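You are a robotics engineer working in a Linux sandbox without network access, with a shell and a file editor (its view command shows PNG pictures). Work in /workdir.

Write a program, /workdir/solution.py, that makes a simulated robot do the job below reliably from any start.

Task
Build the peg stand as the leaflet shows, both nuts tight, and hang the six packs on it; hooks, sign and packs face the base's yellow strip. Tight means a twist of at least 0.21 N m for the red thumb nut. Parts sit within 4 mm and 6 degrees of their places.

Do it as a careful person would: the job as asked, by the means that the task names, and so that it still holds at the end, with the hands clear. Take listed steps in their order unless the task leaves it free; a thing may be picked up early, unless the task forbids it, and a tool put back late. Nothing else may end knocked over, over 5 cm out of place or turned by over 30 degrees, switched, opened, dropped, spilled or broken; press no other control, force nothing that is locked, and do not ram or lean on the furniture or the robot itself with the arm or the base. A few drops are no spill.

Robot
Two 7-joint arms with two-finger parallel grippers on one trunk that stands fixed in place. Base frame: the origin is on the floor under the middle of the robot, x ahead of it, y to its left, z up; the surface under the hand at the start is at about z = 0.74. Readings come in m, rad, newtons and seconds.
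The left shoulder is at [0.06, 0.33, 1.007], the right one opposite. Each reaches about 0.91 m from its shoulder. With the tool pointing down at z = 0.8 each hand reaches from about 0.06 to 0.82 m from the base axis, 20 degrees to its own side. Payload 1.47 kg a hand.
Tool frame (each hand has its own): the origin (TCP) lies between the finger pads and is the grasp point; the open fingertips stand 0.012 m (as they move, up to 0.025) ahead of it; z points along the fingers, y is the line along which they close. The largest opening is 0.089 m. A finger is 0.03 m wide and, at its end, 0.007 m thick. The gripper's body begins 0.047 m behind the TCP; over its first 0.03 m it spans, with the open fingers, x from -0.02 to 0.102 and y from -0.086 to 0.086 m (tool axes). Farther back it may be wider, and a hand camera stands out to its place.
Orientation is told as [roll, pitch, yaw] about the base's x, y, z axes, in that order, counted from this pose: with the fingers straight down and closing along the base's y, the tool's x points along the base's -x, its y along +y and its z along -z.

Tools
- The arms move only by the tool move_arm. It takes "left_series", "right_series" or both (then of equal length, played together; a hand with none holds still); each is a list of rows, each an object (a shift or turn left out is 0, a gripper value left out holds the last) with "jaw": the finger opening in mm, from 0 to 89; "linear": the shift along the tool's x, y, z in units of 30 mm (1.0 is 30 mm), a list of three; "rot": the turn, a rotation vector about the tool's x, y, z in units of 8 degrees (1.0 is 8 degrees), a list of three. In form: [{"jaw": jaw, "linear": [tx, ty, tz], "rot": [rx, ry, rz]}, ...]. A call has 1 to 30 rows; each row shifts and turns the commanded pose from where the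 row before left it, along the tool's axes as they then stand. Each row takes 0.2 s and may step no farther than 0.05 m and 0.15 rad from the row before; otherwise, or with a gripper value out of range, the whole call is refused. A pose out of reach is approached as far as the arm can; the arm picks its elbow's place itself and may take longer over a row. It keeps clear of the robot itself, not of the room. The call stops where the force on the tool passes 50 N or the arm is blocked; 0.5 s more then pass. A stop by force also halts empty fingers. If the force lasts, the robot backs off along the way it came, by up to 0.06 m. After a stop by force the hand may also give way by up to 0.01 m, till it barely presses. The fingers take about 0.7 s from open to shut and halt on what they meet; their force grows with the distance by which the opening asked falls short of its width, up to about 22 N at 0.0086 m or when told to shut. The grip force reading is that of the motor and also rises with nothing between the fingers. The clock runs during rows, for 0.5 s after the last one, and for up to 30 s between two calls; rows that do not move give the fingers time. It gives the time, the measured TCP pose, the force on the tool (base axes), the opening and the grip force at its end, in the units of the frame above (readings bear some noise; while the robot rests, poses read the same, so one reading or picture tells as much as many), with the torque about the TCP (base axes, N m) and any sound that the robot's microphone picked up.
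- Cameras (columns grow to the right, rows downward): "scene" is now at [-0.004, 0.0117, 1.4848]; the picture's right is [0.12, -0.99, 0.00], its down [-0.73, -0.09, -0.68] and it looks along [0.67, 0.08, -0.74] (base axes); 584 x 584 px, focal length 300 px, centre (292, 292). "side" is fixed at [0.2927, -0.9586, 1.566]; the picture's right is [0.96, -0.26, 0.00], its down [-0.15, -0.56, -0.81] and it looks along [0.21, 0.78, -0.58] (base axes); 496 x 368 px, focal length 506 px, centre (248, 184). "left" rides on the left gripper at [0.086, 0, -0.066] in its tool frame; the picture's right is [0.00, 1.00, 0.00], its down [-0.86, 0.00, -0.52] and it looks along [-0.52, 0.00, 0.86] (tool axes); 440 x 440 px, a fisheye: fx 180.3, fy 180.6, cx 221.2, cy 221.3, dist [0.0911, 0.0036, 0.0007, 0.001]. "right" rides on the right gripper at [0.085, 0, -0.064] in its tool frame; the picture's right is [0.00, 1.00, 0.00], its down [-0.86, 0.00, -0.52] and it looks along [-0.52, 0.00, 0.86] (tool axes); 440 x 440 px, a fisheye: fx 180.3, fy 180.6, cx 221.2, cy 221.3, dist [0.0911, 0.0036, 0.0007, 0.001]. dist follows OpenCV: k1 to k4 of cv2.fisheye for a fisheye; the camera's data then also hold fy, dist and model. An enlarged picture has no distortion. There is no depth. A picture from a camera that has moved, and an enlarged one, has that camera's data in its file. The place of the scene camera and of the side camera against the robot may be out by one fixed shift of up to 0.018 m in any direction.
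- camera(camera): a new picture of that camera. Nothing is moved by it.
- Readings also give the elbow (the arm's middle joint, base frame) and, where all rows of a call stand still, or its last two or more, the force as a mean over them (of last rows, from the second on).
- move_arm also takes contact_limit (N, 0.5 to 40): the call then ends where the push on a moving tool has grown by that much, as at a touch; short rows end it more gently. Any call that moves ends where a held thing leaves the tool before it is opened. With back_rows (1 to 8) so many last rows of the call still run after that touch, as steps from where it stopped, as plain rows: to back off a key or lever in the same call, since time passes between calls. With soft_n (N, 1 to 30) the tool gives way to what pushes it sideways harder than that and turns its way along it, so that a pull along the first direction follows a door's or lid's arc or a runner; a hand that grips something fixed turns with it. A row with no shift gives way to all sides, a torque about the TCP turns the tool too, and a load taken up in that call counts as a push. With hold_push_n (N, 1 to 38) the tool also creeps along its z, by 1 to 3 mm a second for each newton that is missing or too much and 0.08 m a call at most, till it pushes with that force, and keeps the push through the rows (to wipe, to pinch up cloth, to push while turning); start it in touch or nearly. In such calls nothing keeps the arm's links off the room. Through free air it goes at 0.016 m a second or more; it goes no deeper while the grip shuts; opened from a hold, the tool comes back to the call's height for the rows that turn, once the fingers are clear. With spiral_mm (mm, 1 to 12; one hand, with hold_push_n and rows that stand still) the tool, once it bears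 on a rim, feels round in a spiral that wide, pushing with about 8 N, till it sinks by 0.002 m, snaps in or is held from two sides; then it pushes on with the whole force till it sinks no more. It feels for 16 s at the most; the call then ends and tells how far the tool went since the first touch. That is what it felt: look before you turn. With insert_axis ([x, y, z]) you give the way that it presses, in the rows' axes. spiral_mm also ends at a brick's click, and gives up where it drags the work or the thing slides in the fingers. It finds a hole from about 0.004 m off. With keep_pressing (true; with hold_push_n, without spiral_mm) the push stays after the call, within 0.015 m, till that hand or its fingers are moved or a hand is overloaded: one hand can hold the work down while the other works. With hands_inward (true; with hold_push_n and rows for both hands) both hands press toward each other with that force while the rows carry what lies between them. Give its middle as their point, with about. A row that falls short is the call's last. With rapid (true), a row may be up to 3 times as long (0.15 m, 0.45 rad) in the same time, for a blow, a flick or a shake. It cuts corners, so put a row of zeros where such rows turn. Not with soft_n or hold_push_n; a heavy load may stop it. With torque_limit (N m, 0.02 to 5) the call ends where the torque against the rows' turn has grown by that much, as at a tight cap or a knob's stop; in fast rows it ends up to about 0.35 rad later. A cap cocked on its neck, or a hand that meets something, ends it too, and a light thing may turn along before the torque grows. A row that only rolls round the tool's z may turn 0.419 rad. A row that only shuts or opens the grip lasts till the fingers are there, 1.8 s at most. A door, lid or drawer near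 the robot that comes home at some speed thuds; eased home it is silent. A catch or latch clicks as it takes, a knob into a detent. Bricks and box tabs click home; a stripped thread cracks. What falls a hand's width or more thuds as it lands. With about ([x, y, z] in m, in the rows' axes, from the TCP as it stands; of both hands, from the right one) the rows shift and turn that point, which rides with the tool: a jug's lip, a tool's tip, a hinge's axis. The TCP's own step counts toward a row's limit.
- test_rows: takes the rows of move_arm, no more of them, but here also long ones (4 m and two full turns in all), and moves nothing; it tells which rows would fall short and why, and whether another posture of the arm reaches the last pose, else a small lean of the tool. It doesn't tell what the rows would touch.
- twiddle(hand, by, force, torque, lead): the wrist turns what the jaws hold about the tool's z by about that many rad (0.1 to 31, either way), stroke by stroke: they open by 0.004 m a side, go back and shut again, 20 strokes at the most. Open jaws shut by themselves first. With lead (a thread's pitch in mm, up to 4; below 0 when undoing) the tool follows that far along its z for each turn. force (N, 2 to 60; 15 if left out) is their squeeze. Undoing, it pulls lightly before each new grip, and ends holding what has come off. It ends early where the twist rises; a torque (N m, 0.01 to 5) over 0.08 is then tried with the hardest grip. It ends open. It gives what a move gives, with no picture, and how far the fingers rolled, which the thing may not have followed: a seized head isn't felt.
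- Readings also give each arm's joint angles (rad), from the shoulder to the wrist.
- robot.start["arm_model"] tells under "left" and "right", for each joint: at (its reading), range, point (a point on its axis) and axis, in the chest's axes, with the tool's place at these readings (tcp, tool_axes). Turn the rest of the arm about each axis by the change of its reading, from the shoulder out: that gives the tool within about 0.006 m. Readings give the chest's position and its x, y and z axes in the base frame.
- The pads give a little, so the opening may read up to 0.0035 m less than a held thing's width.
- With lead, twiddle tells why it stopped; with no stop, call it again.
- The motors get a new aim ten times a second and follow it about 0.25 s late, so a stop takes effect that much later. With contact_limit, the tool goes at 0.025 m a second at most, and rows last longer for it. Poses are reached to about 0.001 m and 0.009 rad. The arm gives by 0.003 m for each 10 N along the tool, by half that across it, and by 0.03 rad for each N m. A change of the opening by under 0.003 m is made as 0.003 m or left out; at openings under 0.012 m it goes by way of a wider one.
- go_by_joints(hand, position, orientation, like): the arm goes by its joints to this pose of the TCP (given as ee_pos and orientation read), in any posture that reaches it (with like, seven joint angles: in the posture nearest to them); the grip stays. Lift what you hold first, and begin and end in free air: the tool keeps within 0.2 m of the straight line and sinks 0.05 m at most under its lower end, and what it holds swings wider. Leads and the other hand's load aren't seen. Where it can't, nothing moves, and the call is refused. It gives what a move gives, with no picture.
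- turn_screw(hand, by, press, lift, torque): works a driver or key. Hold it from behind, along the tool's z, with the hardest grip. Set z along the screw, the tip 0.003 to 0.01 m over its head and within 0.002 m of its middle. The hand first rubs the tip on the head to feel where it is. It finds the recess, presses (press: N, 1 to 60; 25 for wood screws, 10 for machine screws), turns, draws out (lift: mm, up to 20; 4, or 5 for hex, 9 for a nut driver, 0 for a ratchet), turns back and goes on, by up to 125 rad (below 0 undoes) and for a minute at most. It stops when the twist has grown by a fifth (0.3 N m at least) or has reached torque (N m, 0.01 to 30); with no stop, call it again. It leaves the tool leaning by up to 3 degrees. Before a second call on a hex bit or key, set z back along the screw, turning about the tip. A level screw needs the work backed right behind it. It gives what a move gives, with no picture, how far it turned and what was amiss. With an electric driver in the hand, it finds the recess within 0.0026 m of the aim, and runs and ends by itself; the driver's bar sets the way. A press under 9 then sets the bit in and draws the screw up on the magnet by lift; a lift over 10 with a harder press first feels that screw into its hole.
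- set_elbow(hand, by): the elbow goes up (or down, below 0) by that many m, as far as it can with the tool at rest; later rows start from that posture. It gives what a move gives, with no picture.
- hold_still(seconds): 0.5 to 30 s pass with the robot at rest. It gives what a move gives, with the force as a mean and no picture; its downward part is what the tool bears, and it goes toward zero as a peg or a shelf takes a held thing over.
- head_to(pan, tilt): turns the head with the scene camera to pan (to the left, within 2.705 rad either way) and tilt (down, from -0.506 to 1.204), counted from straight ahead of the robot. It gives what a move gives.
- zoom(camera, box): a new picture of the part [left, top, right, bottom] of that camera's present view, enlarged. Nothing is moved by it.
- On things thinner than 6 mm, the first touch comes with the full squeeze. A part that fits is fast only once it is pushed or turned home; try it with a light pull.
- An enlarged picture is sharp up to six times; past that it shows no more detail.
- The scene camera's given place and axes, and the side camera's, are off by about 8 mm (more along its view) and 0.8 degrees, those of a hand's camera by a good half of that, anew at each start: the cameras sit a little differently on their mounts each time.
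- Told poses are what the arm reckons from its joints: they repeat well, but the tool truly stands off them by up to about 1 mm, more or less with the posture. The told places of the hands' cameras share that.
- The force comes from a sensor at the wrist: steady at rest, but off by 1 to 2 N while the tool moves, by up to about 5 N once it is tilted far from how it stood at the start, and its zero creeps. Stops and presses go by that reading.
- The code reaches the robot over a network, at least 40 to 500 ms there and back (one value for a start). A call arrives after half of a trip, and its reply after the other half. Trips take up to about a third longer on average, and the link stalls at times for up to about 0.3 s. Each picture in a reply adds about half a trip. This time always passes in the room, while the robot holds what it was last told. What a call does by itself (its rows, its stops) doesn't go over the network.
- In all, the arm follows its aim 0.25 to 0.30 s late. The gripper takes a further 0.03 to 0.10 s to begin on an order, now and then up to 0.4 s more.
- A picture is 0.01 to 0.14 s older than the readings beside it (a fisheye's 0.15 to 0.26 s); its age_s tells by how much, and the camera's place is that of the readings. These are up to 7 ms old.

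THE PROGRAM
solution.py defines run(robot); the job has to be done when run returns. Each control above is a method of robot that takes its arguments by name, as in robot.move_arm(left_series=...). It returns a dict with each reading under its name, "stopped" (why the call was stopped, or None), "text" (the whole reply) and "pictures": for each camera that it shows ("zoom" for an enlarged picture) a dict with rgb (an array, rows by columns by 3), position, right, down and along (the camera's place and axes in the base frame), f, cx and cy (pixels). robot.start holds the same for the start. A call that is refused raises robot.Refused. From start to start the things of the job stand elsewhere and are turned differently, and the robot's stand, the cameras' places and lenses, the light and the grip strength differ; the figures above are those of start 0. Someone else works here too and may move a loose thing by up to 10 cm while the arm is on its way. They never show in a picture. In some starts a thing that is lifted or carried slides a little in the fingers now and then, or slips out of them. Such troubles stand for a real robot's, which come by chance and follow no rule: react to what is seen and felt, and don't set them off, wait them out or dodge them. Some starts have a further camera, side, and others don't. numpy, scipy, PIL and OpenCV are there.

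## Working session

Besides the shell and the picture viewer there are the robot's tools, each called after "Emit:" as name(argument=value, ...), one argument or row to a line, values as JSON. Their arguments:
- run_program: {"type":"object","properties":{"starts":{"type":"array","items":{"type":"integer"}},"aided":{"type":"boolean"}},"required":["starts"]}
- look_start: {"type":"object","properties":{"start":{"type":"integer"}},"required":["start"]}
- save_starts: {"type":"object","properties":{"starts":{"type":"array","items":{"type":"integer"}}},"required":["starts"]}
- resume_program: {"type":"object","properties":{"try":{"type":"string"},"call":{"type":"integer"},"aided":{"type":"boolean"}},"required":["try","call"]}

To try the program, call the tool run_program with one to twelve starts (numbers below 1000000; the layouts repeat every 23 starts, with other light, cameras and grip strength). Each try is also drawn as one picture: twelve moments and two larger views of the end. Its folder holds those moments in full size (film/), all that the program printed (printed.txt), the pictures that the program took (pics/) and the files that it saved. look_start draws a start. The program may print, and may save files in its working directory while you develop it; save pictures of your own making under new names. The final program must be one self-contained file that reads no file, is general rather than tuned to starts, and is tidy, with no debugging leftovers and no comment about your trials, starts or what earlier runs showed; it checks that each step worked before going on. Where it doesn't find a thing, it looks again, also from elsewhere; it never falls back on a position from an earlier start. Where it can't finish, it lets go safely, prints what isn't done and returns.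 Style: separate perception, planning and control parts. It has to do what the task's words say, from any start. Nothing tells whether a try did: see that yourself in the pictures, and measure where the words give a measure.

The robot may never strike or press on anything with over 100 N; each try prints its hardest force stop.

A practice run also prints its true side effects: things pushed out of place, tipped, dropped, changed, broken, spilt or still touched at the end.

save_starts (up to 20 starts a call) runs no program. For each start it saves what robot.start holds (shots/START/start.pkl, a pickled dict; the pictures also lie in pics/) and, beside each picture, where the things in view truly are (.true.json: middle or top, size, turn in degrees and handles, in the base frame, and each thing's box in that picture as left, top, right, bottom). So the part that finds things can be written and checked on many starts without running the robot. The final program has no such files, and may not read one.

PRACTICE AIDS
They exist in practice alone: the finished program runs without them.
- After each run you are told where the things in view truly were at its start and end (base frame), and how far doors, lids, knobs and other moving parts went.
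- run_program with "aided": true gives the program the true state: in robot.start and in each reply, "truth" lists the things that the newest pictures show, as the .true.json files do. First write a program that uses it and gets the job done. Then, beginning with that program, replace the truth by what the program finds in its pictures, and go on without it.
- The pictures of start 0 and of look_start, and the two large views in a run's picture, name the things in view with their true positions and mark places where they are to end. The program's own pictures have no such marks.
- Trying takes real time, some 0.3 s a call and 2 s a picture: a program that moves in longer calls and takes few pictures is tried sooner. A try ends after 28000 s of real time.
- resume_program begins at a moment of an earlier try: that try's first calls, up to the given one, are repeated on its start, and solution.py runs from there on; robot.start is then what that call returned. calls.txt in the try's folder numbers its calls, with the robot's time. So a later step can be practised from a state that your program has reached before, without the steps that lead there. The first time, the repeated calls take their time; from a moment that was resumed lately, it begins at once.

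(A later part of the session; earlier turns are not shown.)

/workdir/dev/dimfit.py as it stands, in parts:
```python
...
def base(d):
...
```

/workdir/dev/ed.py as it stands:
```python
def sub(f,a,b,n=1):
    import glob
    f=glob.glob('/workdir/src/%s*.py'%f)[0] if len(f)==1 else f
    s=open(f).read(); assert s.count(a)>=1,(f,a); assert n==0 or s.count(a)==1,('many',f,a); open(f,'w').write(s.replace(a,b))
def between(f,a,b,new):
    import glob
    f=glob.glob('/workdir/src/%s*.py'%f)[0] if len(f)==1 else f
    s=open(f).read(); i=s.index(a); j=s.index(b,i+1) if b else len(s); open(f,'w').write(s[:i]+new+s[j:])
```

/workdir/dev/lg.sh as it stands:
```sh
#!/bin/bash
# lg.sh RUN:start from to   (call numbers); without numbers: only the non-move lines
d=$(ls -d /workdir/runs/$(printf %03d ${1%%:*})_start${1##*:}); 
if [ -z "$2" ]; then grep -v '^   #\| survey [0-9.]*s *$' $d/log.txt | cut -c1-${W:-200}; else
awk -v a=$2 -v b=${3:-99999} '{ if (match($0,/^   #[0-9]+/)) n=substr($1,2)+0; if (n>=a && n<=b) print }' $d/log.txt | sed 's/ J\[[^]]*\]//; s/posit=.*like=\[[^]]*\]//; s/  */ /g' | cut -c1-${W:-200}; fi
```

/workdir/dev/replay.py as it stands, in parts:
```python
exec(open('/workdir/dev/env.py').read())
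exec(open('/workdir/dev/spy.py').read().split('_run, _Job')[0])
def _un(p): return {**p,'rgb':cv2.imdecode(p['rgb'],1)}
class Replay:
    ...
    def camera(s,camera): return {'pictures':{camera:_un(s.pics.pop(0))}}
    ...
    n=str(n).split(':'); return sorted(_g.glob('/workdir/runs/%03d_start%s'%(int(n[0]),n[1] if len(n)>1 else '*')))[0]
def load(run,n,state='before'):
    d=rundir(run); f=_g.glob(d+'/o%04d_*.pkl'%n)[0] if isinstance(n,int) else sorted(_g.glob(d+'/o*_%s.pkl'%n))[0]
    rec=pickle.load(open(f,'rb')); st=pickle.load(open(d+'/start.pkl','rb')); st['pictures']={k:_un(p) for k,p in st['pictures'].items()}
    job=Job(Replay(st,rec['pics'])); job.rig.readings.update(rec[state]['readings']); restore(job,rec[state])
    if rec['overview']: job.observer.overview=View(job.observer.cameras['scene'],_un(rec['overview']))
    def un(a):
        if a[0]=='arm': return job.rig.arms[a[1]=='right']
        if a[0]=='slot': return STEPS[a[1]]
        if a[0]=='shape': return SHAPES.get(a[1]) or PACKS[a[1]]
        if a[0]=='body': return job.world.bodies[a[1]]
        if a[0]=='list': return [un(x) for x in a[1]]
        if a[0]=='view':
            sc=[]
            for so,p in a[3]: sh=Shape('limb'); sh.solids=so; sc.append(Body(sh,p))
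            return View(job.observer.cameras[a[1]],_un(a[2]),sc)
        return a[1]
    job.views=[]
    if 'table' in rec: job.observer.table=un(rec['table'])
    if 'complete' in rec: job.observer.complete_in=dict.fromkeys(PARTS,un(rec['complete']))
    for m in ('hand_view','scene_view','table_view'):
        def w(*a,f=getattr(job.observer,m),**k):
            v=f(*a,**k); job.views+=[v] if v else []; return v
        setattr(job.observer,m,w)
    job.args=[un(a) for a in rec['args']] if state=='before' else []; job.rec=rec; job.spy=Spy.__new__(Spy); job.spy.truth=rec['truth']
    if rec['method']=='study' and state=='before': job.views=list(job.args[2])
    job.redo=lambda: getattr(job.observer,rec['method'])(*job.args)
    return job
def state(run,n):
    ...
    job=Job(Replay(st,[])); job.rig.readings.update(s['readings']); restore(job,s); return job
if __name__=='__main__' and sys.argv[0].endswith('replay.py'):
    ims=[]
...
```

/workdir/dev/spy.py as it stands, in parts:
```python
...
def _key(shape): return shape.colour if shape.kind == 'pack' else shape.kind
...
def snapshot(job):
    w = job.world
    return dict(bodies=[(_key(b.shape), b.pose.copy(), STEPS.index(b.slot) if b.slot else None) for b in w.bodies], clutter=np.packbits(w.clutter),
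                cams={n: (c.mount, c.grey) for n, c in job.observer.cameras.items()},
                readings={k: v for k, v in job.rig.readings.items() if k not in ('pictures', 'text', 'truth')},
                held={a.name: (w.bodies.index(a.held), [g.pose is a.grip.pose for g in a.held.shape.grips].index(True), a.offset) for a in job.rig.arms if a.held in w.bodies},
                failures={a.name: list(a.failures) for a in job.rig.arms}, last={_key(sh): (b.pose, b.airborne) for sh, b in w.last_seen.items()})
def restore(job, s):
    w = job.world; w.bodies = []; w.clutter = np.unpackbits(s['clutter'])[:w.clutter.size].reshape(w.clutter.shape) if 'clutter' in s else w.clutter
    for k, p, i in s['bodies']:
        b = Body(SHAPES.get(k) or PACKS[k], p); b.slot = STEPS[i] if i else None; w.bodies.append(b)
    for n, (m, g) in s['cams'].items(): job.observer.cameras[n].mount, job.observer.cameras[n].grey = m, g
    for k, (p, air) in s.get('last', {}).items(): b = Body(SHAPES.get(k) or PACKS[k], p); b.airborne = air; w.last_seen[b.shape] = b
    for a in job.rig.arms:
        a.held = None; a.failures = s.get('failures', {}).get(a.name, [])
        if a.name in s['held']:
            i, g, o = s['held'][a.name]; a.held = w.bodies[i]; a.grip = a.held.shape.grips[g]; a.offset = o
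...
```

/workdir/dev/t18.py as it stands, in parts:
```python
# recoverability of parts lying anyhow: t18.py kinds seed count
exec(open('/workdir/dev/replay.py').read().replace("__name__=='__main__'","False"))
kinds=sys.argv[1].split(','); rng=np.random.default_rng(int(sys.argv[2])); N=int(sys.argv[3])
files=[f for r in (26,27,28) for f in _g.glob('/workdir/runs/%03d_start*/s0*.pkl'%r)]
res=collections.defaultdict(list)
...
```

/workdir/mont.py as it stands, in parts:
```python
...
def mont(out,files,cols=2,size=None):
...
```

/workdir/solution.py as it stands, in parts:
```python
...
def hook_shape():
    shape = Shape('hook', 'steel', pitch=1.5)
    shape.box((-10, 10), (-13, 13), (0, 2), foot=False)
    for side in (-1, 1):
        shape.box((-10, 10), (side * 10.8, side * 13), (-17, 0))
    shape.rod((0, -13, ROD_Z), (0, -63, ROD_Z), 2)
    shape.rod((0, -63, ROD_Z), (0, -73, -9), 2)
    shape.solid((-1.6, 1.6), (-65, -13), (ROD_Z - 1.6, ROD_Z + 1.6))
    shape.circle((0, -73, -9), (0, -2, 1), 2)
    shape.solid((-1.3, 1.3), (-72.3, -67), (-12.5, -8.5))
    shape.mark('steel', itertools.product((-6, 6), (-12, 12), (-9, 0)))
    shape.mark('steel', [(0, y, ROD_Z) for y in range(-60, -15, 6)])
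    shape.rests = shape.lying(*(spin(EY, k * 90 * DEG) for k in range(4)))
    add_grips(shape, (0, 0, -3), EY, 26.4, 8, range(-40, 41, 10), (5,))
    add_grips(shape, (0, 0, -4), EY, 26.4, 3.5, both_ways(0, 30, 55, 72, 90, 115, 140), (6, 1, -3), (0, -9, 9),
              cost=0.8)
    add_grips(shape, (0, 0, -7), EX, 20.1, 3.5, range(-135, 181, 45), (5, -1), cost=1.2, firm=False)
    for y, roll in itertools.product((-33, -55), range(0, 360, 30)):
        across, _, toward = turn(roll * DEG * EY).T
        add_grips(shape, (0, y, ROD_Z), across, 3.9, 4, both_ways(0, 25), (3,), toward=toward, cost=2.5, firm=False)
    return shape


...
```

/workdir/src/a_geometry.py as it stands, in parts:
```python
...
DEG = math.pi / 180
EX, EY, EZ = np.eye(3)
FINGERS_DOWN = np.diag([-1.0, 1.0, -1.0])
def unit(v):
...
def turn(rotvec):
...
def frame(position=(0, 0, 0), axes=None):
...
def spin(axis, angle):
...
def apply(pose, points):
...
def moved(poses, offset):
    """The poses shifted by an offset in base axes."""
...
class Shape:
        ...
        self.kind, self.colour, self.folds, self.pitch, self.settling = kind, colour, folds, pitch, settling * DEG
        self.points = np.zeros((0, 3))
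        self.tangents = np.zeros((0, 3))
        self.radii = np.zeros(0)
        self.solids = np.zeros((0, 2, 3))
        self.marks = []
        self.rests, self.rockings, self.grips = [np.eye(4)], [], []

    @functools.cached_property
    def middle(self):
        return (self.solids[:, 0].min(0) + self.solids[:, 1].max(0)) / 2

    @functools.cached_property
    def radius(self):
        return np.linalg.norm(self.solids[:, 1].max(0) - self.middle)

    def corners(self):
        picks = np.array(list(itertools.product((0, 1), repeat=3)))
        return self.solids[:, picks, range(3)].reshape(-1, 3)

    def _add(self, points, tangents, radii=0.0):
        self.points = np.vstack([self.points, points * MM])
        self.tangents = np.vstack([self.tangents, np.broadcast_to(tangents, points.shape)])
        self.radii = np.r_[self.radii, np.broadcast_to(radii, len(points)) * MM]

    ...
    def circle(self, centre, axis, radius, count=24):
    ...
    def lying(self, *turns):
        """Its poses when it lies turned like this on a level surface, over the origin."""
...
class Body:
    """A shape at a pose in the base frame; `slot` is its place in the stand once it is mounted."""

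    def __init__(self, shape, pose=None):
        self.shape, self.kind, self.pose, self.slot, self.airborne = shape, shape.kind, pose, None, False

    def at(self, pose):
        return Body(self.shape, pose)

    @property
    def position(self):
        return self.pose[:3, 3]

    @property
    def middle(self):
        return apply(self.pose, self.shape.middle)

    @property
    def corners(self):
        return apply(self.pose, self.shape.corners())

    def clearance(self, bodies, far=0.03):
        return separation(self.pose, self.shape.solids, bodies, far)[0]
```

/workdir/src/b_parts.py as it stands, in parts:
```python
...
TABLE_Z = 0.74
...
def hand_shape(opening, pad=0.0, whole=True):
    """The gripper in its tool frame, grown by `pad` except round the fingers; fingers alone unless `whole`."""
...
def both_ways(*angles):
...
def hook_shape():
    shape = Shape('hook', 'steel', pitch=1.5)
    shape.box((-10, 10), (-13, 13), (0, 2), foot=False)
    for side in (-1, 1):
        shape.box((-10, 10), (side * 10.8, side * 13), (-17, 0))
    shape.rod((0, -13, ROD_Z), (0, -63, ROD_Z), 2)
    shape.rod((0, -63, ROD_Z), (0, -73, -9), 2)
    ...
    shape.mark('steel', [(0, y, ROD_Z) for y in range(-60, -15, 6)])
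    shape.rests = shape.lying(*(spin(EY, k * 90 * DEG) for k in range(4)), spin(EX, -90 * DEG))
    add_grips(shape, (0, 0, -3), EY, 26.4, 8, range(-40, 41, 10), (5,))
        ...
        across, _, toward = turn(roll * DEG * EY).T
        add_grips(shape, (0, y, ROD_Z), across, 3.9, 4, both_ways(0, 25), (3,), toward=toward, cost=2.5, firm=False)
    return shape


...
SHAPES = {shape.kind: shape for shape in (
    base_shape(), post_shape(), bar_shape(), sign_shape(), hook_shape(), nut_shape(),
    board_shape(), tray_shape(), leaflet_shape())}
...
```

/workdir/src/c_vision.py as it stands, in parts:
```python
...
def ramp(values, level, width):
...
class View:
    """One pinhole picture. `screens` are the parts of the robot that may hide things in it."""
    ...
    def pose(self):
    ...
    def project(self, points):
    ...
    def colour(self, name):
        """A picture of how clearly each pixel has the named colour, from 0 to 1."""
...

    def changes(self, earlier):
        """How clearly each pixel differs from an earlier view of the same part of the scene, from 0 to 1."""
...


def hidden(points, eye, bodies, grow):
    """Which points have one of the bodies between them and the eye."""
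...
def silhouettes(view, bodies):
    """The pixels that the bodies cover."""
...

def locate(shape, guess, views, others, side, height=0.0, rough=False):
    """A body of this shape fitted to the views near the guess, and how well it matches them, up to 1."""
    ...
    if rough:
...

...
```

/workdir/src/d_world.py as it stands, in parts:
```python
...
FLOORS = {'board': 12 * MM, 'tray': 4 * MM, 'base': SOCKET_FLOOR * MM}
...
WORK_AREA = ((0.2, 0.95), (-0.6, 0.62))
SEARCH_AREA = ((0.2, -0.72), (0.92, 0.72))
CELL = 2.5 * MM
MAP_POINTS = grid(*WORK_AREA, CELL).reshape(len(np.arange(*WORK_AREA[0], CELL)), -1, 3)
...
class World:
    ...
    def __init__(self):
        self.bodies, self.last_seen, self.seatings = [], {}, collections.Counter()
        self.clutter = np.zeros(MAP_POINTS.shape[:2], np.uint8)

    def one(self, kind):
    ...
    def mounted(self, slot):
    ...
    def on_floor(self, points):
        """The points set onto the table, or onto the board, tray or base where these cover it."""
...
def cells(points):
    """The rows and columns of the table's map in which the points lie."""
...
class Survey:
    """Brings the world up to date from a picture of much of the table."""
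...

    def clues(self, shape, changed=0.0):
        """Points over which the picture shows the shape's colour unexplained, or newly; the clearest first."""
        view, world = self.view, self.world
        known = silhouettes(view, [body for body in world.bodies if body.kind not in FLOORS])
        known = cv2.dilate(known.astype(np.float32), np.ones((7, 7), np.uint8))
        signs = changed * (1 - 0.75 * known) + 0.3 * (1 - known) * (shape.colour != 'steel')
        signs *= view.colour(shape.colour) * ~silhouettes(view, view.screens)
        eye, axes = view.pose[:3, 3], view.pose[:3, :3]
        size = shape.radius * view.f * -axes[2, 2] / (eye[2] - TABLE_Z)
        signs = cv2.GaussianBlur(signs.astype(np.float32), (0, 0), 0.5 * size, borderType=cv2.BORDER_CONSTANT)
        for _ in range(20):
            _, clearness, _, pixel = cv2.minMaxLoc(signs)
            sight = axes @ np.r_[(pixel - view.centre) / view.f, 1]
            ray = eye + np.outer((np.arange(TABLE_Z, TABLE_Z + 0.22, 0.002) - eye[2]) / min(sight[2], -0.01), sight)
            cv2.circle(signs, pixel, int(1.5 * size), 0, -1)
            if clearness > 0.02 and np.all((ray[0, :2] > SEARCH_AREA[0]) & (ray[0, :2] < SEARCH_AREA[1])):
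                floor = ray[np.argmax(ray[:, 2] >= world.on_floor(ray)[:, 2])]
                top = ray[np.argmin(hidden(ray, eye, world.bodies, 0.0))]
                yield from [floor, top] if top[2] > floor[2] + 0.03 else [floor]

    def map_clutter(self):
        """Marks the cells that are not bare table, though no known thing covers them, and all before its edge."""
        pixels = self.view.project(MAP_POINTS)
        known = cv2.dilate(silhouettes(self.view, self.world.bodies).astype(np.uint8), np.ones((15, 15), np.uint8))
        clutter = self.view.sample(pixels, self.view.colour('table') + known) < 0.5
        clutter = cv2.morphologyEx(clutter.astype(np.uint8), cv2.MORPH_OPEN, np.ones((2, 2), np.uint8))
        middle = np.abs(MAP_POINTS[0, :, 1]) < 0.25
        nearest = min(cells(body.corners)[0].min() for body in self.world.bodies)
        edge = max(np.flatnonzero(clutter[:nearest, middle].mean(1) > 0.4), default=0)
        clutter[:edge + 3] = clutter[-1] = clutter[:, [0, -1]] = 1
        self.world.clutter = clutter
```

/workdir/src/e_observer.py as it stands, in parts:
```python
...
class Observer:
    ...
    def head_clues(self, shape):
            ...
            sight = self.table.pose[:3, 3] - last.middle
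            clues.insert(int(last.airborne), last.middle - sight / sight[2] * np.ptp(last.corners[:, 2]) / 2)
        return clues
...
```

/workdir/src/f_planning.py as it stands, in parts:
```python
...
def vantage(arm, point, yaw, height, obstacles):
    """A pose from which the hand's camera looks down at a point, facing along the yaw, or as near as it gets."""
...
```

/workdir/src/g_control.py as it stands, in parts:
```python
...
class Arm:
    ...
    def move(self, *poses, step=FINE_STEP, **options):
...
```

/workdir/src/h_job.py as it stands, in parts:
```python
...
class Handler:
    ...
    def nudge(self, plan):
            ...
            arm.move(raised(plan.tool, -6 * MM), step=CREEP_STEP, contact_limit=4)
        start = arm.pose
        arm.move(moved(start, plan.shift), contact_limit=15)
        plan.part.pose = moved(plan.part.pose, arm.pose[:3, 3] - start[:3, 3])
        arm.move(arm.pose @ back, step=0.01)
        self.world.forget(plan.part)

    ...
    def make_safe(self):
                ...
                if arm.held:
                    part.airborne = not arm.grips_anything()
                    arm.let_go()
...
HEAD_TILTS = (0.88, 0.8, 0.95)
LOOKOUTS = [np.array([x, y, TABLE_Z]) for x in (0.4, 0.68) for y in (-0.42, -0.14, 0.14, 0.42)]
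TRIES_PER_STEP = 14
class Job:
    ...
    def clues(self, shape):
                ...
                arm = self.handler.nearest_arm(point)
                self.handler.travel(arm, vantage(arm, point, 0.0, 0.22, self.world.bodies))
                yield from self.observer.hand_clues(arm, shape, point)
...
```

```bash
cd /workdir && cat > /tmp/e.py <<'EOF'
exec(open('dev/ed.py').read())
sub('b', "shape.rests = shape.lying(*(spin(EY, k * 90 * DEG) for k in range(4)), spin(EX, -90 * DEG))", "shape.rests = shape.lying(*(spin(EY, k * 90 * DEG) for k in range(4)))")
sub('b', "across, 3.9, 4, both_ways(0, 25), (3,), toward", "across, 3.9, 4, (-45, -25, 0, 25), (3,), toward")
sub('c', '''    def changes(self, earlier):''', '''    @functools.cached_property
    def floor(self):
        """For each pixel, the point at which its line of sight meets the plane of the table."""
        pixels = np.dstack(np.meshgrid(*map(np.arange, self.size)))
        eye, axes = self.pose[:3, 3], self.pose[:3, :3]
        sight = (pixels - self.centre) / self.f @ axes[:, :2].T + axes[:, 2]
        return eye + sight * (TABLE_Z - eye[2]) / np.minimum(sight[..., 2:], -0.01)

    def changes(self, earlier):''')
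sub('c', '''def locate(shape, guess''', '''def grown(mask, pixels):
    return cv2.dilate(mask.astype(np.uint8), np.ones((2 * pixels + 1,) * 2, np.uint8)) > 0


def locate(shape, guess''')
sub('d', "SEARCH_AREA = ((0.2, -0.72), (0.92, 0.72))\n", "SEARCH_DEPTH, SEARCH_HALF_WIDTH = 0.98, 0.72\n")
sub('d', "        self.clutter = np.zeros(MAP_POINTS.shape[:2], np.uint8)\n", "        self.clutter, self.table_edge = np.zeros(MAP_POINTS.shape[:2], np.uint8), WORK_AREA[0][0]\n")
between('d', "    def clues(self, shape, changed=0.0):", "    def map_clutter(self):", '''    def clues(self, shape, changed=0.0):
        """Points over which the picture shows the shape's colour unexplained, or newly; the clearest first."""
        view, world = self.view, self.world
        known = grown(silhouettes(view, [body for body in world.bodies if body.kind not in FLOORS]), 3)
        strange = ~known * (self.stray_edges() if shape.colour == 'steel' else 1)
        x, y, _ = np.moveaxis(view.floor, -1, 0)
        searched = (x > world.table_edge) & (x < SEARCH_DEPTH) & (np.abs(y) < SEARCH_HALF_WIDTH)
        searched &= ~grown(silhouettes(view, view.screens), 10)
        signs = (changed * (1 - 0.75 * known) + 0.3 * strange) * view.colour(shape.colour) * searched
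        eye = view.pose[:3, 3]
        size = shape.radius * view.f * -view.pose[2, 2] / (eye[2] - TABLE_Z)
        signs = cv2.GaussianBlur(signs.astype(np.float32), (0, 0), 0.5 * size, borderType=cv2.BORDER_CONSTANT)
        while signs.max() > 0.02:
            column, row = cv2.minMaxLoc(signs)[3]
            cv2.circle(signs, (column, row), int(1.5 * size) + 1, 0, -1)
            foot = view.floor[row, column]
            ray = foot + np.outer(np.arange(0, 0.22, 0.002) / (eye[2] - TABLE_Z), eye - foot)
            floor = ray[np.argmax(ray[:, 2] >= world.on_floor(ray)[:, 2])]
            top = ray[np.argmin(hidden(ray, eye, world.bodies, 0.0))]
            yield from [floor, top] if top[2] > floor[2] + 0.03 else [floor]

    def stray_edges(self):
        """The pixels on edges that are due neither to clutter nor to the rim of the board, tray or base."""
        floors = silhouettes(self.view, [body for body in self.world.bodies if body.kind in FLOORS])
        rims = grown(floors, 7) & grown(~floors, 7)
        clutter = grown(self.world.clutter, 4)[cells(self.view.floor)]
        return (np.min(self.view.edge_distances, 0) < 3) & ~rims & ~clutter

''')
sub('d', '''        known = cv2.dilate(silhouettes(self.view, self.world.bodies).astype(np.uint8), np.ones((15, 15), np.uint8))
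''', '''        known = grown(silhouettes(self.view, self.world.bodies), 7)
''')
sub('d', "        self.world.clutter = clutter\n", "        self.world.clutter, self.world.table_edge = clutter, MAP_POINTS[edge, 0, 0]\n")
sub('a', "self.shape, self.kind, self.pose, self.slot, self.airborne =", "self.shape, self.kind, self.pose, self.slot, self.strayed =")
sub('a', '''    """A shape at a pose in the base frame; `slot` is its place in the stand once it is mounted."""''', '''    """A shape at a pose in the base frame.

    `slot` is its place in the stand once it is mounted; it has `strayed` if it was dropped or pushed from its pose.
    """''')
sub('e', "int(last.airborne)", "int(last.strayed)")
sub('h', "part.airborne = not", "part.strayed = not")
sub('h', '''        start = arm.pose
        arm.move(moved(start, plan.shift), contact_limit=15)
        plan.part.pose = moved(plan.part.pose, arm.pose[:3, 3] - start[:3, 3])
        arm.move(arm.pose @ back, step=0.01)
''', '''        arm.move(moved(arm.pose, plan.shift), contact_limit=15)
        arm.move(arm.pose @ back, step=0.01)
        plan.part.strayed = True
''')
sub('dev/spy.py', "b.airborne) for", "b.strayed) for")
sub('dev/spy.py', "b.airborne = air", "b.strayed = air")
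sub('dev/spy.py', "    for n, (m, g) in s['cams'].items()", "    w.table_edge = MAP_POINTS[max(np.argmin(w.clutter.all(1)) - 3, 0), 0, 0]\n    for n, (m, g) in s['cams'].items()")
EOF
python3 /tmp/e.py
cat > dev/t19.py <<'EOF'
# rank of the true place among the head's clues, over all recorded head_clues calls
exec(open('/workdir/dev/replay.py').read().replace("__name__=='__main__'","False"))
for r in sys.argv[1].split():
  for d in sorted(_g.glob('/workdir/runs/%03d_start*'%int(r))):
    for f in sorted(_g.glob(d+'/o*_head_clues.pkl'))[:14]:
        run='%s:%s'%(r,d.split('start')[1]); n=int(f.split('/o')[-1][:4]); job=load(run,n); sh=job.args[0]
        nxt=[g for g in sorted(_g.glob(d+'/o*_study.pkl')) if int(g.split('/o')[-1][:4])>n]; goal=None
        for g in nxt:
            rec=pickle.load(open(g,'rb'))
            if len(rec['after']['bodies'])>len(rec['before']['bodies']) and rec['args'][0][1]==_key(sh): goal=apply(rec['after']['bodies'][-1][1],sh.middle); break
        t0=time.time(); cl=job.redo(); eye=job.observer.table.pose[:3,3]
        off=[int(1000*np.linalg.norm(np.cross(p-goal,unit(eye-p)))) for p in cl] if goal is not None else len(cl)
        print(run,n,_key(sh),off,'%.1fs'%(time.time()-t0))
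EOF
python3 dev/t19.py "27 28" | awk '{printf "%s | ", $0; if (NR%3==0) print ""}'
```

```text
27:346 35 nut [1, 90] 0.1s | Traceback (most recent call last):
  File "/workdir/dev/t19.py", line 12, in <module>
    off=[int(1000*np.linalg.norm(np.cross(p-goal,unit(eye-p)))) for p in cl] if goal is not None else len(cl)
                                                                         ^^
TypeError: 'numpy.bool' object is not iterable
```

```bash
cd /workdir && sed -i "s|def load(run,n,state='before'):|def load(run,n,state='before',method='*'):|; s|_g.glob(d+'/o%04d_\*.pkl'%n)\[0\]|_g.glob(d+'/o%04d_%s.pkl'%(n,method))[0]|" dev/replay.py && sed -i "s/job=load(run,n);/job=load(run,n,method='head_clues');/" dev/t19.py && python3 dev/t19.py "27 28" | awk '{printf "%s | ", $0; if (NR%3==0) print ""}'
```

```text
27:346 35 nut [1, 90] 0.1s | 27:346 47 nut [1] 0.1s | 27:346 84 sign [20, 15, 207] 0.2s | 
27:346 327 hook [4, 9, 243, 167, 108] 0.2s | 27:346 385 hook [1, 26, 34, 252, 168] 0.2s | 27:346 536 nut [5, 27, 30, 29] 0.1s | 
27:346 572 nut [23, 2, 28, 28, 30] 0.1s | 27:346 726 blue [432, 144, 487, 413, 369] 0.1s | 27:346 918 blue [0, 431, 487, 412, 367] 0.1s | 
27:360 33 nut [2, 204] 0.1s | 27:360 45 nut [2] 0.1s | 27:360 360 hook [0, 14, 49, 263, 153] 0.2s | 
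27:360 484 nut [1, 2, 26, 26, 28] 0.1s | 27:360 551 nut [0, 1, 29, 28, 28] 0.1s | 27:364 34 nut [1, 23, 240, 23] 0.1s | 
27:364 46 nut [11] 0.1s | 27:364 350 nut [3, 1, 27, 25, 27] 0.1s | 27:365 34 nut [4, 156, 27, 27] 0.1s | 
27:365 47 nut [6, 22, 24] 0.1s | 27:365 345 nut [1, 3, 24, 23, 26] 0.1s | 27:366 34 nut [0, 187] 0.1s | 
27:366 46 nut [5] 0.1s | 27:366 139 bar [30, 91, 473] 0.2s | 27:366 339 hook [0, 7, 250, 203, 54] 0.2s | 
27:366 538 nut [0, 1, 25, 27, 26] 0.1s | 27:367 34 nut [3, 182] 0.1s | 27:367 46 nut [7] 0.1s | 
27:367 423 nut [2, 2, 25, 23, 28] 0.1s | 27:367 448 nut [80, 2, 27, 25, 30] 0.1s | 28:414 34 nut [2, 237, 23] 0.1s | 
28:414 46 nut [1] 0.1s | 28:414 311 nut [38, 3, 20, 26, 27] 0.1s | 28:414 384 nut [0, 1, 27, 28, 26] 0.1s | 
28:416 35 nut [1, 69] 0.1s | 28:416 48 nut [1] 0.1s | 28:416 156 post [98, 3, 593, 536, 109] 0.1s | 
28:416 400 nut [0, 1] 0.1s | 28:416 468 nut [0, 2, 24, 26, 26] 0.1s | 28:416 494 nut [92, 1, 26, 26, 25] 0.1s | 
28:417 34 nut [2, 137] 0.1s | 28:417 47 nut [10] 0.1s | 28:417 249 hook [21, 126, 255, 346, 44] 0.2s | 
28:417 325 hook [13, 202, 231, 22, 220] 0.2s | 28:417 352 hook [5, 250, 218, 23, 246] 0.2s | 28:417 368 hook [0, 218, 250, 23, 246] 0.2s | 
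28:417 385 hook [0, 235, 218, 256, 23] 0.2s | 28:417 402 hook [0, 218, 250, 23, 242] 0.2s | 28:417 419 hook [1, 218, 250, 23, 248] 0.2s | 
28:417 445 hook 5 0.1s | 28:417 543 hook 5 0.2s | 28:417 642 hook 5 0.2s | 
28:417 741 hook 5 0.2s | 28:417 840 hook 5 0.2s | 28:422 34 nut [3, 241] 0.1s | 
28:422 46 nut [1] 0.1s | 28:422 364 nut [1, 1, 25, 26, 29] 0.1s | 28:424 34 nut [1, 267] 0.1s | 
28:424 46 nut [4] 0.1s | 28:424 344 nut [0, 6, 23, 23, 29] 0.1s | 28:424 379 nut [6, 1, 26, 28, 28] 0.1s | 
28:424 416 nut [2, 1, 25, 26, 28] 0.1s | 28:425 34 nut [1, 190] 0.1s | 28:425 46 nut [2] 0.1s | 
28:425 353 nut [0, 2, 24, 26, 26] 0.1s | 
```

```bash
cd /workdir && W=200 dev/lg.sh 27:346 715 935 | grep -E "study|clues|MISHAP|HOP|NUDGE|left the" | cut -c1-200; python3 dev/t17.py 27:346/726
```

```text
 #721 1649s R 28 [627.1 34. 883.2] y167 t4 F[-0.9 -0.2 -0.6] w52.9 row 26: the held thing left the tool 
 MISHAP #721 Mishap('the pack slipped')
 o0726 head_clues 0.1s blue [[641, -609, 740], [684, 35, 794], [589, -669, 740], [784, -630, 740], [620, -510, 740]] lack ['blue'] 
 o0738 study 7.7s blue at [ 641.7 -609.4 740. ]: False lack ['blue'] 
 o0753 study 8.2s blue at [684.3 35.3 794.1]: False lack ['blue'] 
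 o0768 study 8.6s blue at [ 589.3 -669.7 740. ]: False lack ['blue'] 
 o0780 study 7.1s blue at [ 784. -630.5 740. ]: False lack ['blue'] 
 o0792 study 10.3s blue at [ 620.7 -510. 740. ]: False lack ['blue'] 
 o0812 study 10.4s blue at [ 640.8 -139.6 740. ]: True blue e[ 1.4 -0.3 0.2] a-179 t90/90
 HOP right blue [ 593.1 -330.7 744. ] y-86 l0 -> [523.2 63.1 800.5] y92 l0 slot grip [ 0. -1.3 88. ] y90 t8 w55 c0.0 cpu 210
 HOP right green [ 517.5 -248.8 744. ] y-81 l0 -> [554. -95.7 800.5] y92 l0 slot grip [ 0. -10.6 85.6] y90 t15 w55 c0.4 cpu 216
 HOP right pink [ 582.5 -241.1 744. ] y-86 l0 -> [551.3 -17.1 800.5] y92 l0 slot grip [ 0. -3.5 88.1] y90 t0 w55 c0.2 cpu 220
 HOP right blue [688.1 -54.6 751.2] y148 l90 -> [ 690. -109. 751.] y0 l90 table grip [ 0. -17.1 35. ] y90 t90 w55 c1.0 cpu 228
 o0911 inspect 0.1s MISHAP blue e[ 1.4 -0.3 0.2] a-179 t90/90
 MISHAP #912 Mishap('the pack is not where it was')
 o0918 head_clues 0.1s blue [[669, -101, 740], [639, -607, 740], [599, -676, 740], [784, -630, 740], [634, -512, 740]] lack ['blue'] 
 o0930 study 9.9s blue at [ 669.5 -101.9 740.2]: True blue e[ 1.4 -0.1 0.6] a1 t90/90
 HOP right blue [688.4 -54.6 751.6] y-32 l90 -> [ 690. -109. 751.] y180 l90 table grip [ 0. 17.1 35. ] y90 t90 w55 c1.0 cpu 244
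[[641, -609, 740], [589, -670, 740], [784, -630, 740], [620, -508, 740]]
```

View /tmp/a.png

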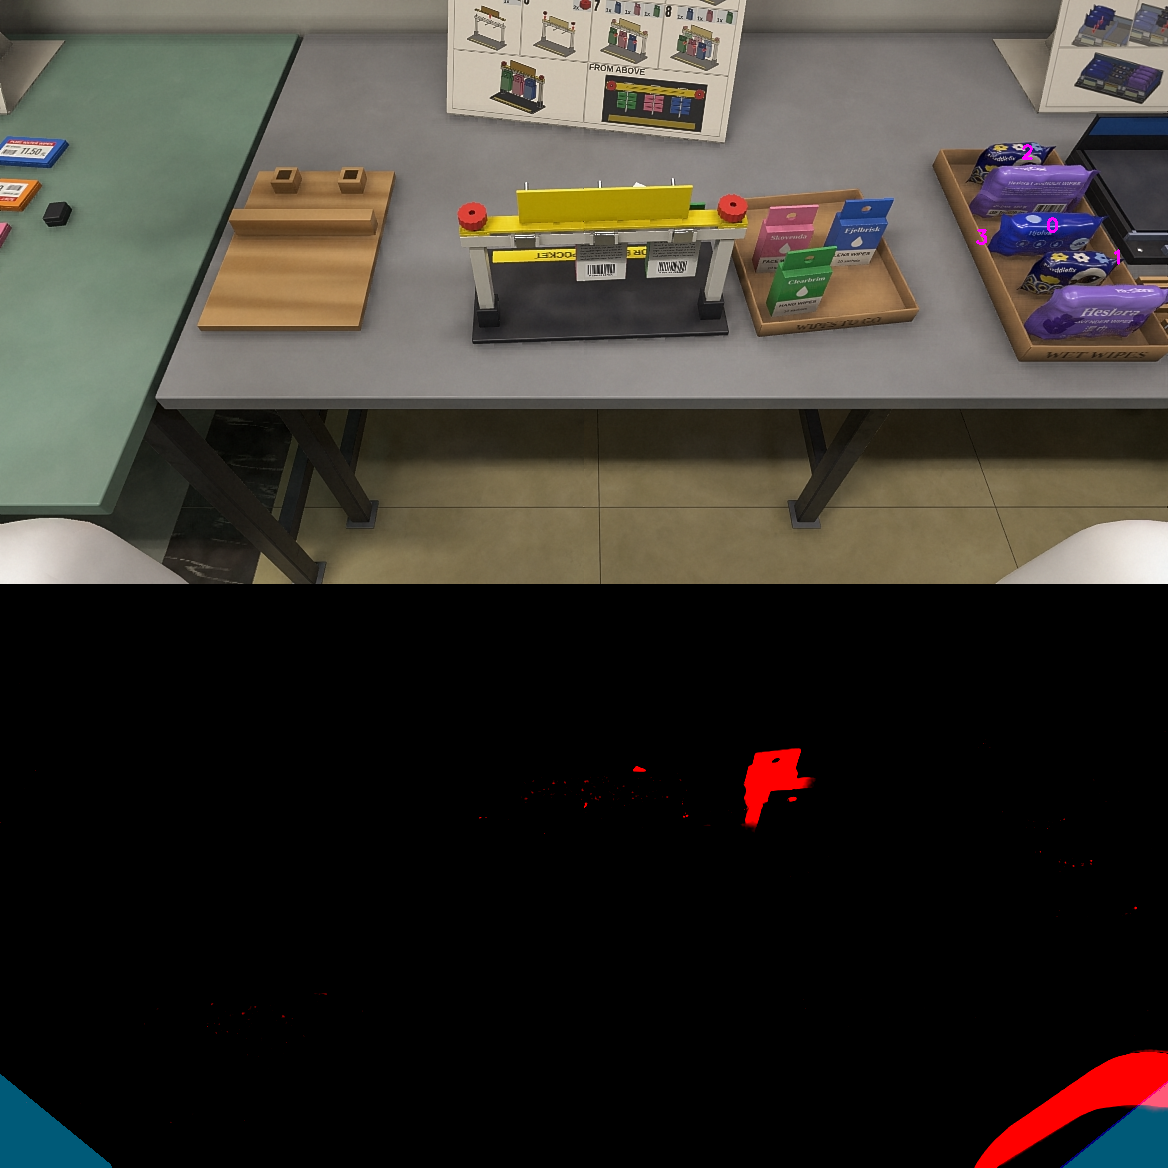

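```bash
cd /workdir && cat > /tmp/e.py <<'EOF'
exec(open('dev/ed.py').read())
sub('d', """        strange = ~known * (self.stray_edges() if shape.colour == 'steel' else 1)
""", """        large_clutter = grown(~grown(world.clutter == 0, 12), 16)[cells(view.floor)]
        strange = ~known & ~large_clutter & (self.stray_edges() if shape.colour == 'steel' else True)
""")
sub('d', """The pixels on edges that are due neither to clutter nor to the rim of the board, tray or base.""", """The pixels on edges, but for the rims of the board, the tray and the base.""")
sub('d', """        rims = grown(floors, 7) & grown(~floors, 7)
        clutter = grown(self.world.clutter, 4)[cells(self.view.floor)]
        return (np.min(self.view.edge_distances, 0) < 3) & ~rims & ~clutter
""", """        return (np.min(self.view.edge_distances, 0) < 3) & ~(grown(floors, 7) & grown(~floors, 7))
""")
EOF
python3 /tmp/e.py; python3 dev/t19.py "27 28" | grep -E "hook|blue|bar|sign|post" | awk '{printf "%s | ", $0; if (NR%3==0) print ""}'; echo; W=150 dev/lg.sh 28:417 506 541 | cut -c1-100 | head -30; ls runs/028_start417/pics | awk -F_ '$1>505 && $1<542' | grep png | tr '\n' ' '; cat runs/028_start417/pics/263_zoom.json
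```

```text
27:346 84 sign [20, 15, 207] 0.2s | 27:346 327 hook [4, 9, 545, 462, 531] 0.2s | 27:346 385 hook [1, 26, 34, 491, 408] 0.2s | 
27:346 726 blue [413, 144, 461] 0.1s | 27:346 918 blue [0, 413, 459] 0.1s | 27:360 360 hook [0, 14, 49, 527, 494] 0.2s | 
27:366 139 bar [30, 91, 472] 0.1s | 27:366 339 hook [0, 7, 603, 250, 203] 0.2s | 28:416 156 post [98, 3, 593, 532, 109] 0.1s | 
28:417 249 hook [21, 126, 783, 255, 346] 0.2s | 28:417 325 hook [13, 202, 234, 211, 22] 0.2s | 28:417 352 hook [5, 252, 218, 229, 23] 0.2s | 
28:417 368 hook [0, 218, 253, 231, 23] 0.2s | 28:417 385 hook [0, 235, 218, 256, 23] 0.2s | 28:417 402 hook [0, 218, 252, 230, 23] 0.2s | 
28:417 419 hook [1, 253, 218, 230, 23] 0.2s | 28:417 445 hook 5 0.2s | 28:417 543 hook 5 0.2s | 
28:417 642 hook 5 0.2s | 28:417 741 hook 5 0.2s | 28:417 840 hook 5 0.2s | 

 #508 1028s L 14 [595.1 419.6 960.9] y-0 t0 F[ 0.5 1.1 -0.7] w0.0 
 #511 1035s L 30 [587.3 226.2 967.2] y112 t0 F[ 0.7 1.2 -0.8] w0.0 
 #512 1038s L 14 [584.3 140.1 970.9] y0 t0 F[ 0.9 1.5 -0.9] w0.0 
 #515 1045s L 30 [405.1 326.5 965.1] y-120 t0 F[ 0.8 1.3 -0.5] w0.0 
 #516 1049s L 15 [314.5 419.9 961.5] y0 t0 F[ 0.6 1.6 -0.3] w0.0 
 #519 1056s L 30 [314.7 226.2 960.9] y111 t0 F[0.5 1.2 0.1] w0.0 
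 #520 1060s L 14 [314.7 139.6 960.4] y-0 t0 F[ 0.3 1.3 -0.8] w0.0 
 #523 1063s L 11 [ 467.1 564.6 1068.5] y90 t0 F[ 0.4 1.1 -0.6] w0.0 
 #524 1066s L go_by_joints [ 466.7 565.4 1068.2] y90 t0 F[ 1. 1.4 -0.1] w0.0 
 #526 1073s R 30 [ 575.6 -172.4 980.7] y-18 t0 F[ 0.5 -0.6 0.5] w42.3 
 #527 1074s R 3 [ 584.4 -139.2 973.4] y0 t0 F[ 0.1 -0.2 0.5] w42.3 
 #530 1077s R 8 [ 314.7 -141.5 958.9] y-0 t0 F[ 0.6 -0.2 0.4] w42.3 
 #533 1081s R 11 [ 596.2 -418.5 960.5] y0 t0 F[ 0.5 -0.1 0.6] w42.3 
 #536 1088s R 30 [ 404.2 -420. 960.4] y115 t0 F[ 0. -0.2 0.1] w42.3 
 #537 1092s R 14 [ 315.4 -420.8 960.6] y0 t0 F[ 0.6 -0.7 0.7] w42.3 
 #540 1094s R 6 [ 467.3 -564.4 1067.6] y40 t0 F[0.8 0. 0.8] w42.3 
 #541 1097s R go_by_joints [ 466.9 -564.6 1066.7] y40 t0 F[ 0.2 -0.4 0.5] w42.3 
== hook for the blue packs #541 1097s cpu 198s
hook for the blue packs: no part for the hook for the blue packs is found within reach
 MISHAP #541 Mishap('no part for the hook for the blue packs is found within reach')
 o0541 survey 0.7s lack ['hook'] nut e[-6. 3.1 -0.5] a11 t34/38
 o0543 head_clues 0.1s hook [[765, 315, 750], [293, 550, 740], [274, 493, 740], [246, 439, 740], [21
507_zoom.png 510_zoom.png 515_zoom.png 518_zoom.png 519_zoom.png 524_zoom.png 529_zoom.png 532_zoom.png 533_zoom.png 537_zoom.png {"position": [-0.0073, -0.0, 1.4796], "right": [0.0001, -1.0, 0.0], "down": [-0.7711, -0.0001, -0.6368], "along": [0.6368, 0.0001, -0.7711], "f": 1520.5, "cx": 356.5, "cy": 505.4, "age_s": 0.111}
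```

```bash
cd /workdir && cat > /tmp/t.py <<'EOF'
exec(open('/workdir/dev/replay.py').read().replace("__name__=='__main__'","False"))
job=state('28:417',541); ims=[]
for n,name in zip((507,510,515,518,524,529,532,537),['left']*4+['right']*4):
    f='/workdir/runs/028_start417/pics/%d_zoom'%n; p=json.load(open(f+'.json')); p['rgb']=cv2.imread(f+'.png')[...,::-1].copy()
    arm=job.rig.arms[name=='right']
    pose=frame(np.array(p['position'])-apply(frame(axes=turn(0*EZ)@FINGERS_DOWN),arm.eye[:3,3]),FINGERS_DOWN)
    v=View(job.observer.cameras[name],p,[Body(hand_shape(0 if name=='left' else 42,whole=False),pose)])
    cl=list(itertools.islice(Survey(job.world,v).clues(SHAPES['hook']),3)); print(n,[list(map(int,c*1000)) for c in cl])
    im=v.rgb[...,::-1].copy(); im[Survey(job.world,v).stray_edges()&(v.colour('steel')>.5)&(np.indices(im.shape[:2]).sum(0)%3==0)]=(0,255,255)
    for k,c in enumerate(cl): cv2.putText(im,str(k),tuple(map(int,v.project(c))),0,.9,(255,0,255),2)
    ims.append(cv2.resize(im,(330,330)))
mont('/tmp/a.png',ims,4)
EOF
python3 /tmp/t.py
```

```text
507 [[816, 189, 740], [702, 266, 740]]
510 []
515 []
518 []
524 []
529 []
532 []
537 []
```

View /tmp/a.png

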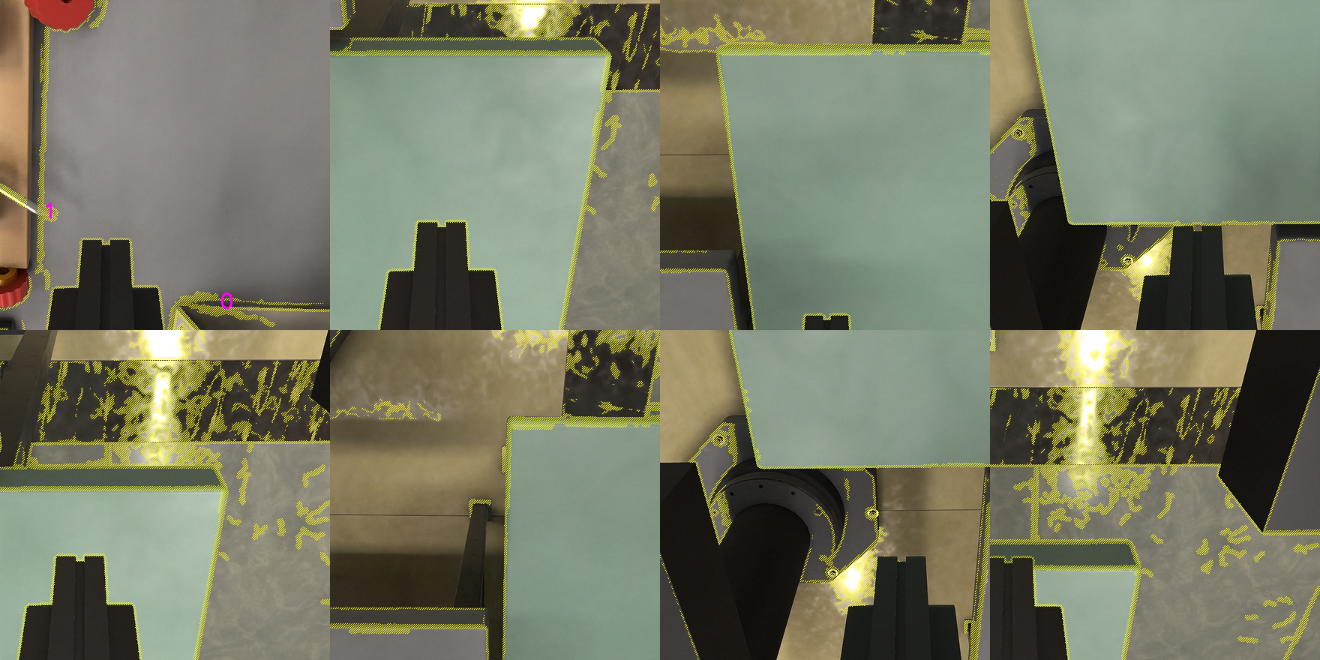

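```bash
cd /workdir && python3 - <<'EOF'
import json,glob
L=[]
for f in sorted(glob.glob('/workdir/runs/028_start417/pics/*_zoom.json'),key=lambda f:int(f.split('/')[-1].split('_')[0])):
    p=json.load(open(f))
    if 1.02<p['position'][2]<1.045 and p['f']<700: L.append(int(f.split('/')[-1].split('_')[0]))
print(L[:12])
s=open('/tmp/t.py').read().replace('(507,510,515,518,524,529,532,537)',str(tuple(L[:8])))
open('/tmp/t.py','w').write(s)
EOF
python3 /tmp/t.py
```

```text
[109, 129, 154, 190, 220, 561, 566, 570, 574, 581, 584, 587]
109 [[657, 281, 752], [640, 178, 740], [674, 350, 752]]
129 [[527, 12, 740], [519, 132, 740], [768, -13, 740]]
154 [[424, -102, 740], [511, -108, 740], [382, -175, 740]]
190 [[775, -151, 740], [786, -10, 740], [792, 59, 740]]
220 [[577, -55, 750], [767, -114, 740], [713, -201, 740]]
561 [[747, 76, 740], [456, 485, 740], [493, 486, 740]]
566 [[751, -142, 740], [519, 120, 740], [526, 1, 740]]
570 [[383, 483, 740], [729, -49, 740], [831, 406, 740]]
```

```bash
cd /workdir && sed -i 's/(109, 129, 154, 190, 220, 561, 566, 570)/(561,566,570,574,581,584,587,591)/' /tmp/t.py && python3 /tmp/t.py
```

```text
561 [[881, 183, 740], [747, 81, 740], [453, 483, 740]]
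566 [[750, -144, 740], [744, -18, 740], [520, 124, 740]]
570 [[408, 486, 740], [743, 3, 740], [701, -74, 740]]
574 [[773, 484, 740], [447, 485, 740], [578, 491, 740]]
581 [[748, 64, 740], [524, 36, 740], [528, -18, 740]]
584 [[430, -466, 740], [468, 120, 740], [751, -177, 740]]
587 [[480, -624, 740], [852, -698, 740], [748, -638, 740]]
591 [[629, -19, 750], [688, -476, 740], [395, -669, 740]]
```

View /tmp/a.png

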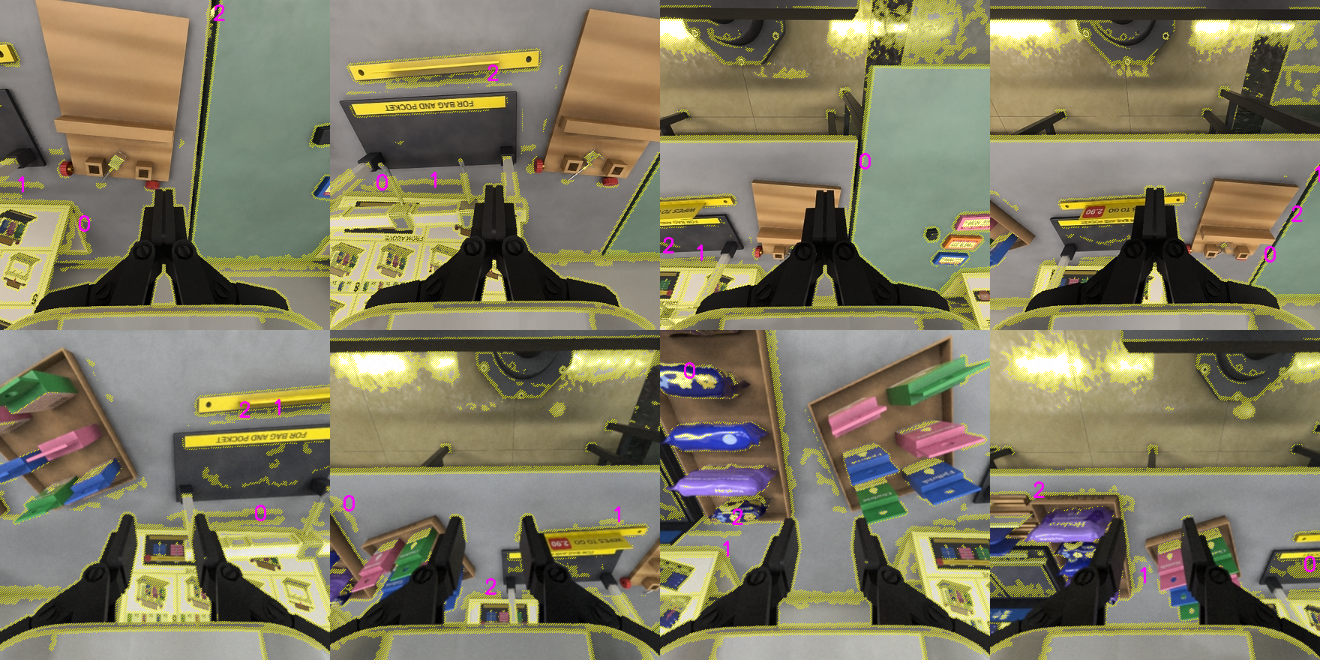

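```bash
cd /workdir && cat > /tmp/e.py <<'EOF'
exec(open('dev/ed.py').read())
between('d', "    def stray_edges(self):", "    def map_clutter(self):", "")
sub('d', """        strange = ~known & ~large_clutter & (self.stray_edges() if shape.colour == 'steel' else True)
        x, y, _""", """        static = (~known & ~large_clutter) * (view.glints if shape.colour == 'steel' else view.colour(shape.colour))
        x, y, _""")
sub('d', "signs = (changed * (1 - 0.75 * known) + 0.3 * strange) * view.colour(shape.colour) * searched", "signs = (changed * (1 - 0.75 * known) * view.colour(shape.colour) + 0.3 * static) * searched")
sub('c', '''    @functools.cached_property
    def floor(self):''', '''    @functools.cached_property
    def glints(self):
        """How near each pixel is to a thin, colourless line that is brighter than both its sides, from 0 to 1."""
        lightness = np.log((self.smooth / self.camera.grey).min(2) + 0.2).astype(np.float32)
        ridges = cv2.morphologyEx(lightness, cv2.MORPH_TOPHAT, np.ones((7, 7), np.uint8))
        return cv2.dilate(ramp(ridges, 0.25, 0.2) * self.colour('steel'), np.ones((5, 5), np.uint8))

    @functools.cached_property
    def floor(self):''')
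sub('h', "vantage(arm, point, 0.0, 0.22, self.world.bodies)", "vantage(arm, point, arm.sign * 30 * DEG, 0.22, self.world.bodies)")
sub('h', "for x in (0.4, 0.68) for y", "for x in (0.48, 0.72) for y")
EOF
python3 /tmp/e.py; sed -i "s/Survey(job.world,v).stray_edges()&(v.colour('steel')>.5)/(v.glints>.5)/" /tmp/t.py; python3 /tmp/t.py;  python3 dev/t19.py "27 28" | grep -E "hook" | awk '{printf "%s | ", $0; if (NR%3==0) print ""}'
```

```text
561 [[672, 316, 752], [445, 482, 740]]
566 [[671, 325, 752]]
570 []
574 []
581 []
584 []
587 [[475, -633, 740], [484, -590, 740], [727, -617, 740]]
591 [[472, -627, 740], [467, -700, 740]]
27:346 327 hook [4, 7, 580, 525, 618] 0.1s | 27:346 385 hook [1, 27, 33, 467, 461] 0.1s | 27:360 360 hook [0, 11, 513, 51, 498] 0.2s | 
27:366 339 hook [0, 7, 582, 235, 235] 0.1s | 28:417 249 hook [17, 126, 818, 773, 840] 0.1s | 28:417 325 hook [13, 202, 231, 210, 17] 0.1s | 
28:417 352 hook [5, 250, 218, 21, 246] 0.1s | 28:417 368 hook [0, 218, 250, 22, 242] 0.1s | 28:417 385 hook [0, 218, 250, 21, 241] 0.1s | 
28:417 402 hook [0, 218, 250, 21, 245] 0.1s | 28:417 419 hook [1, 218, 250, 22, 242] 0.1s | 28:417 445 hook 5 0.1s | 
28:417 543 hook 5 0.1s | 28:417 642 hook 5 0.1s | 28:417 741 hook 5 0.1s | 
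28:417 840 hook 5 0.1s | 
```

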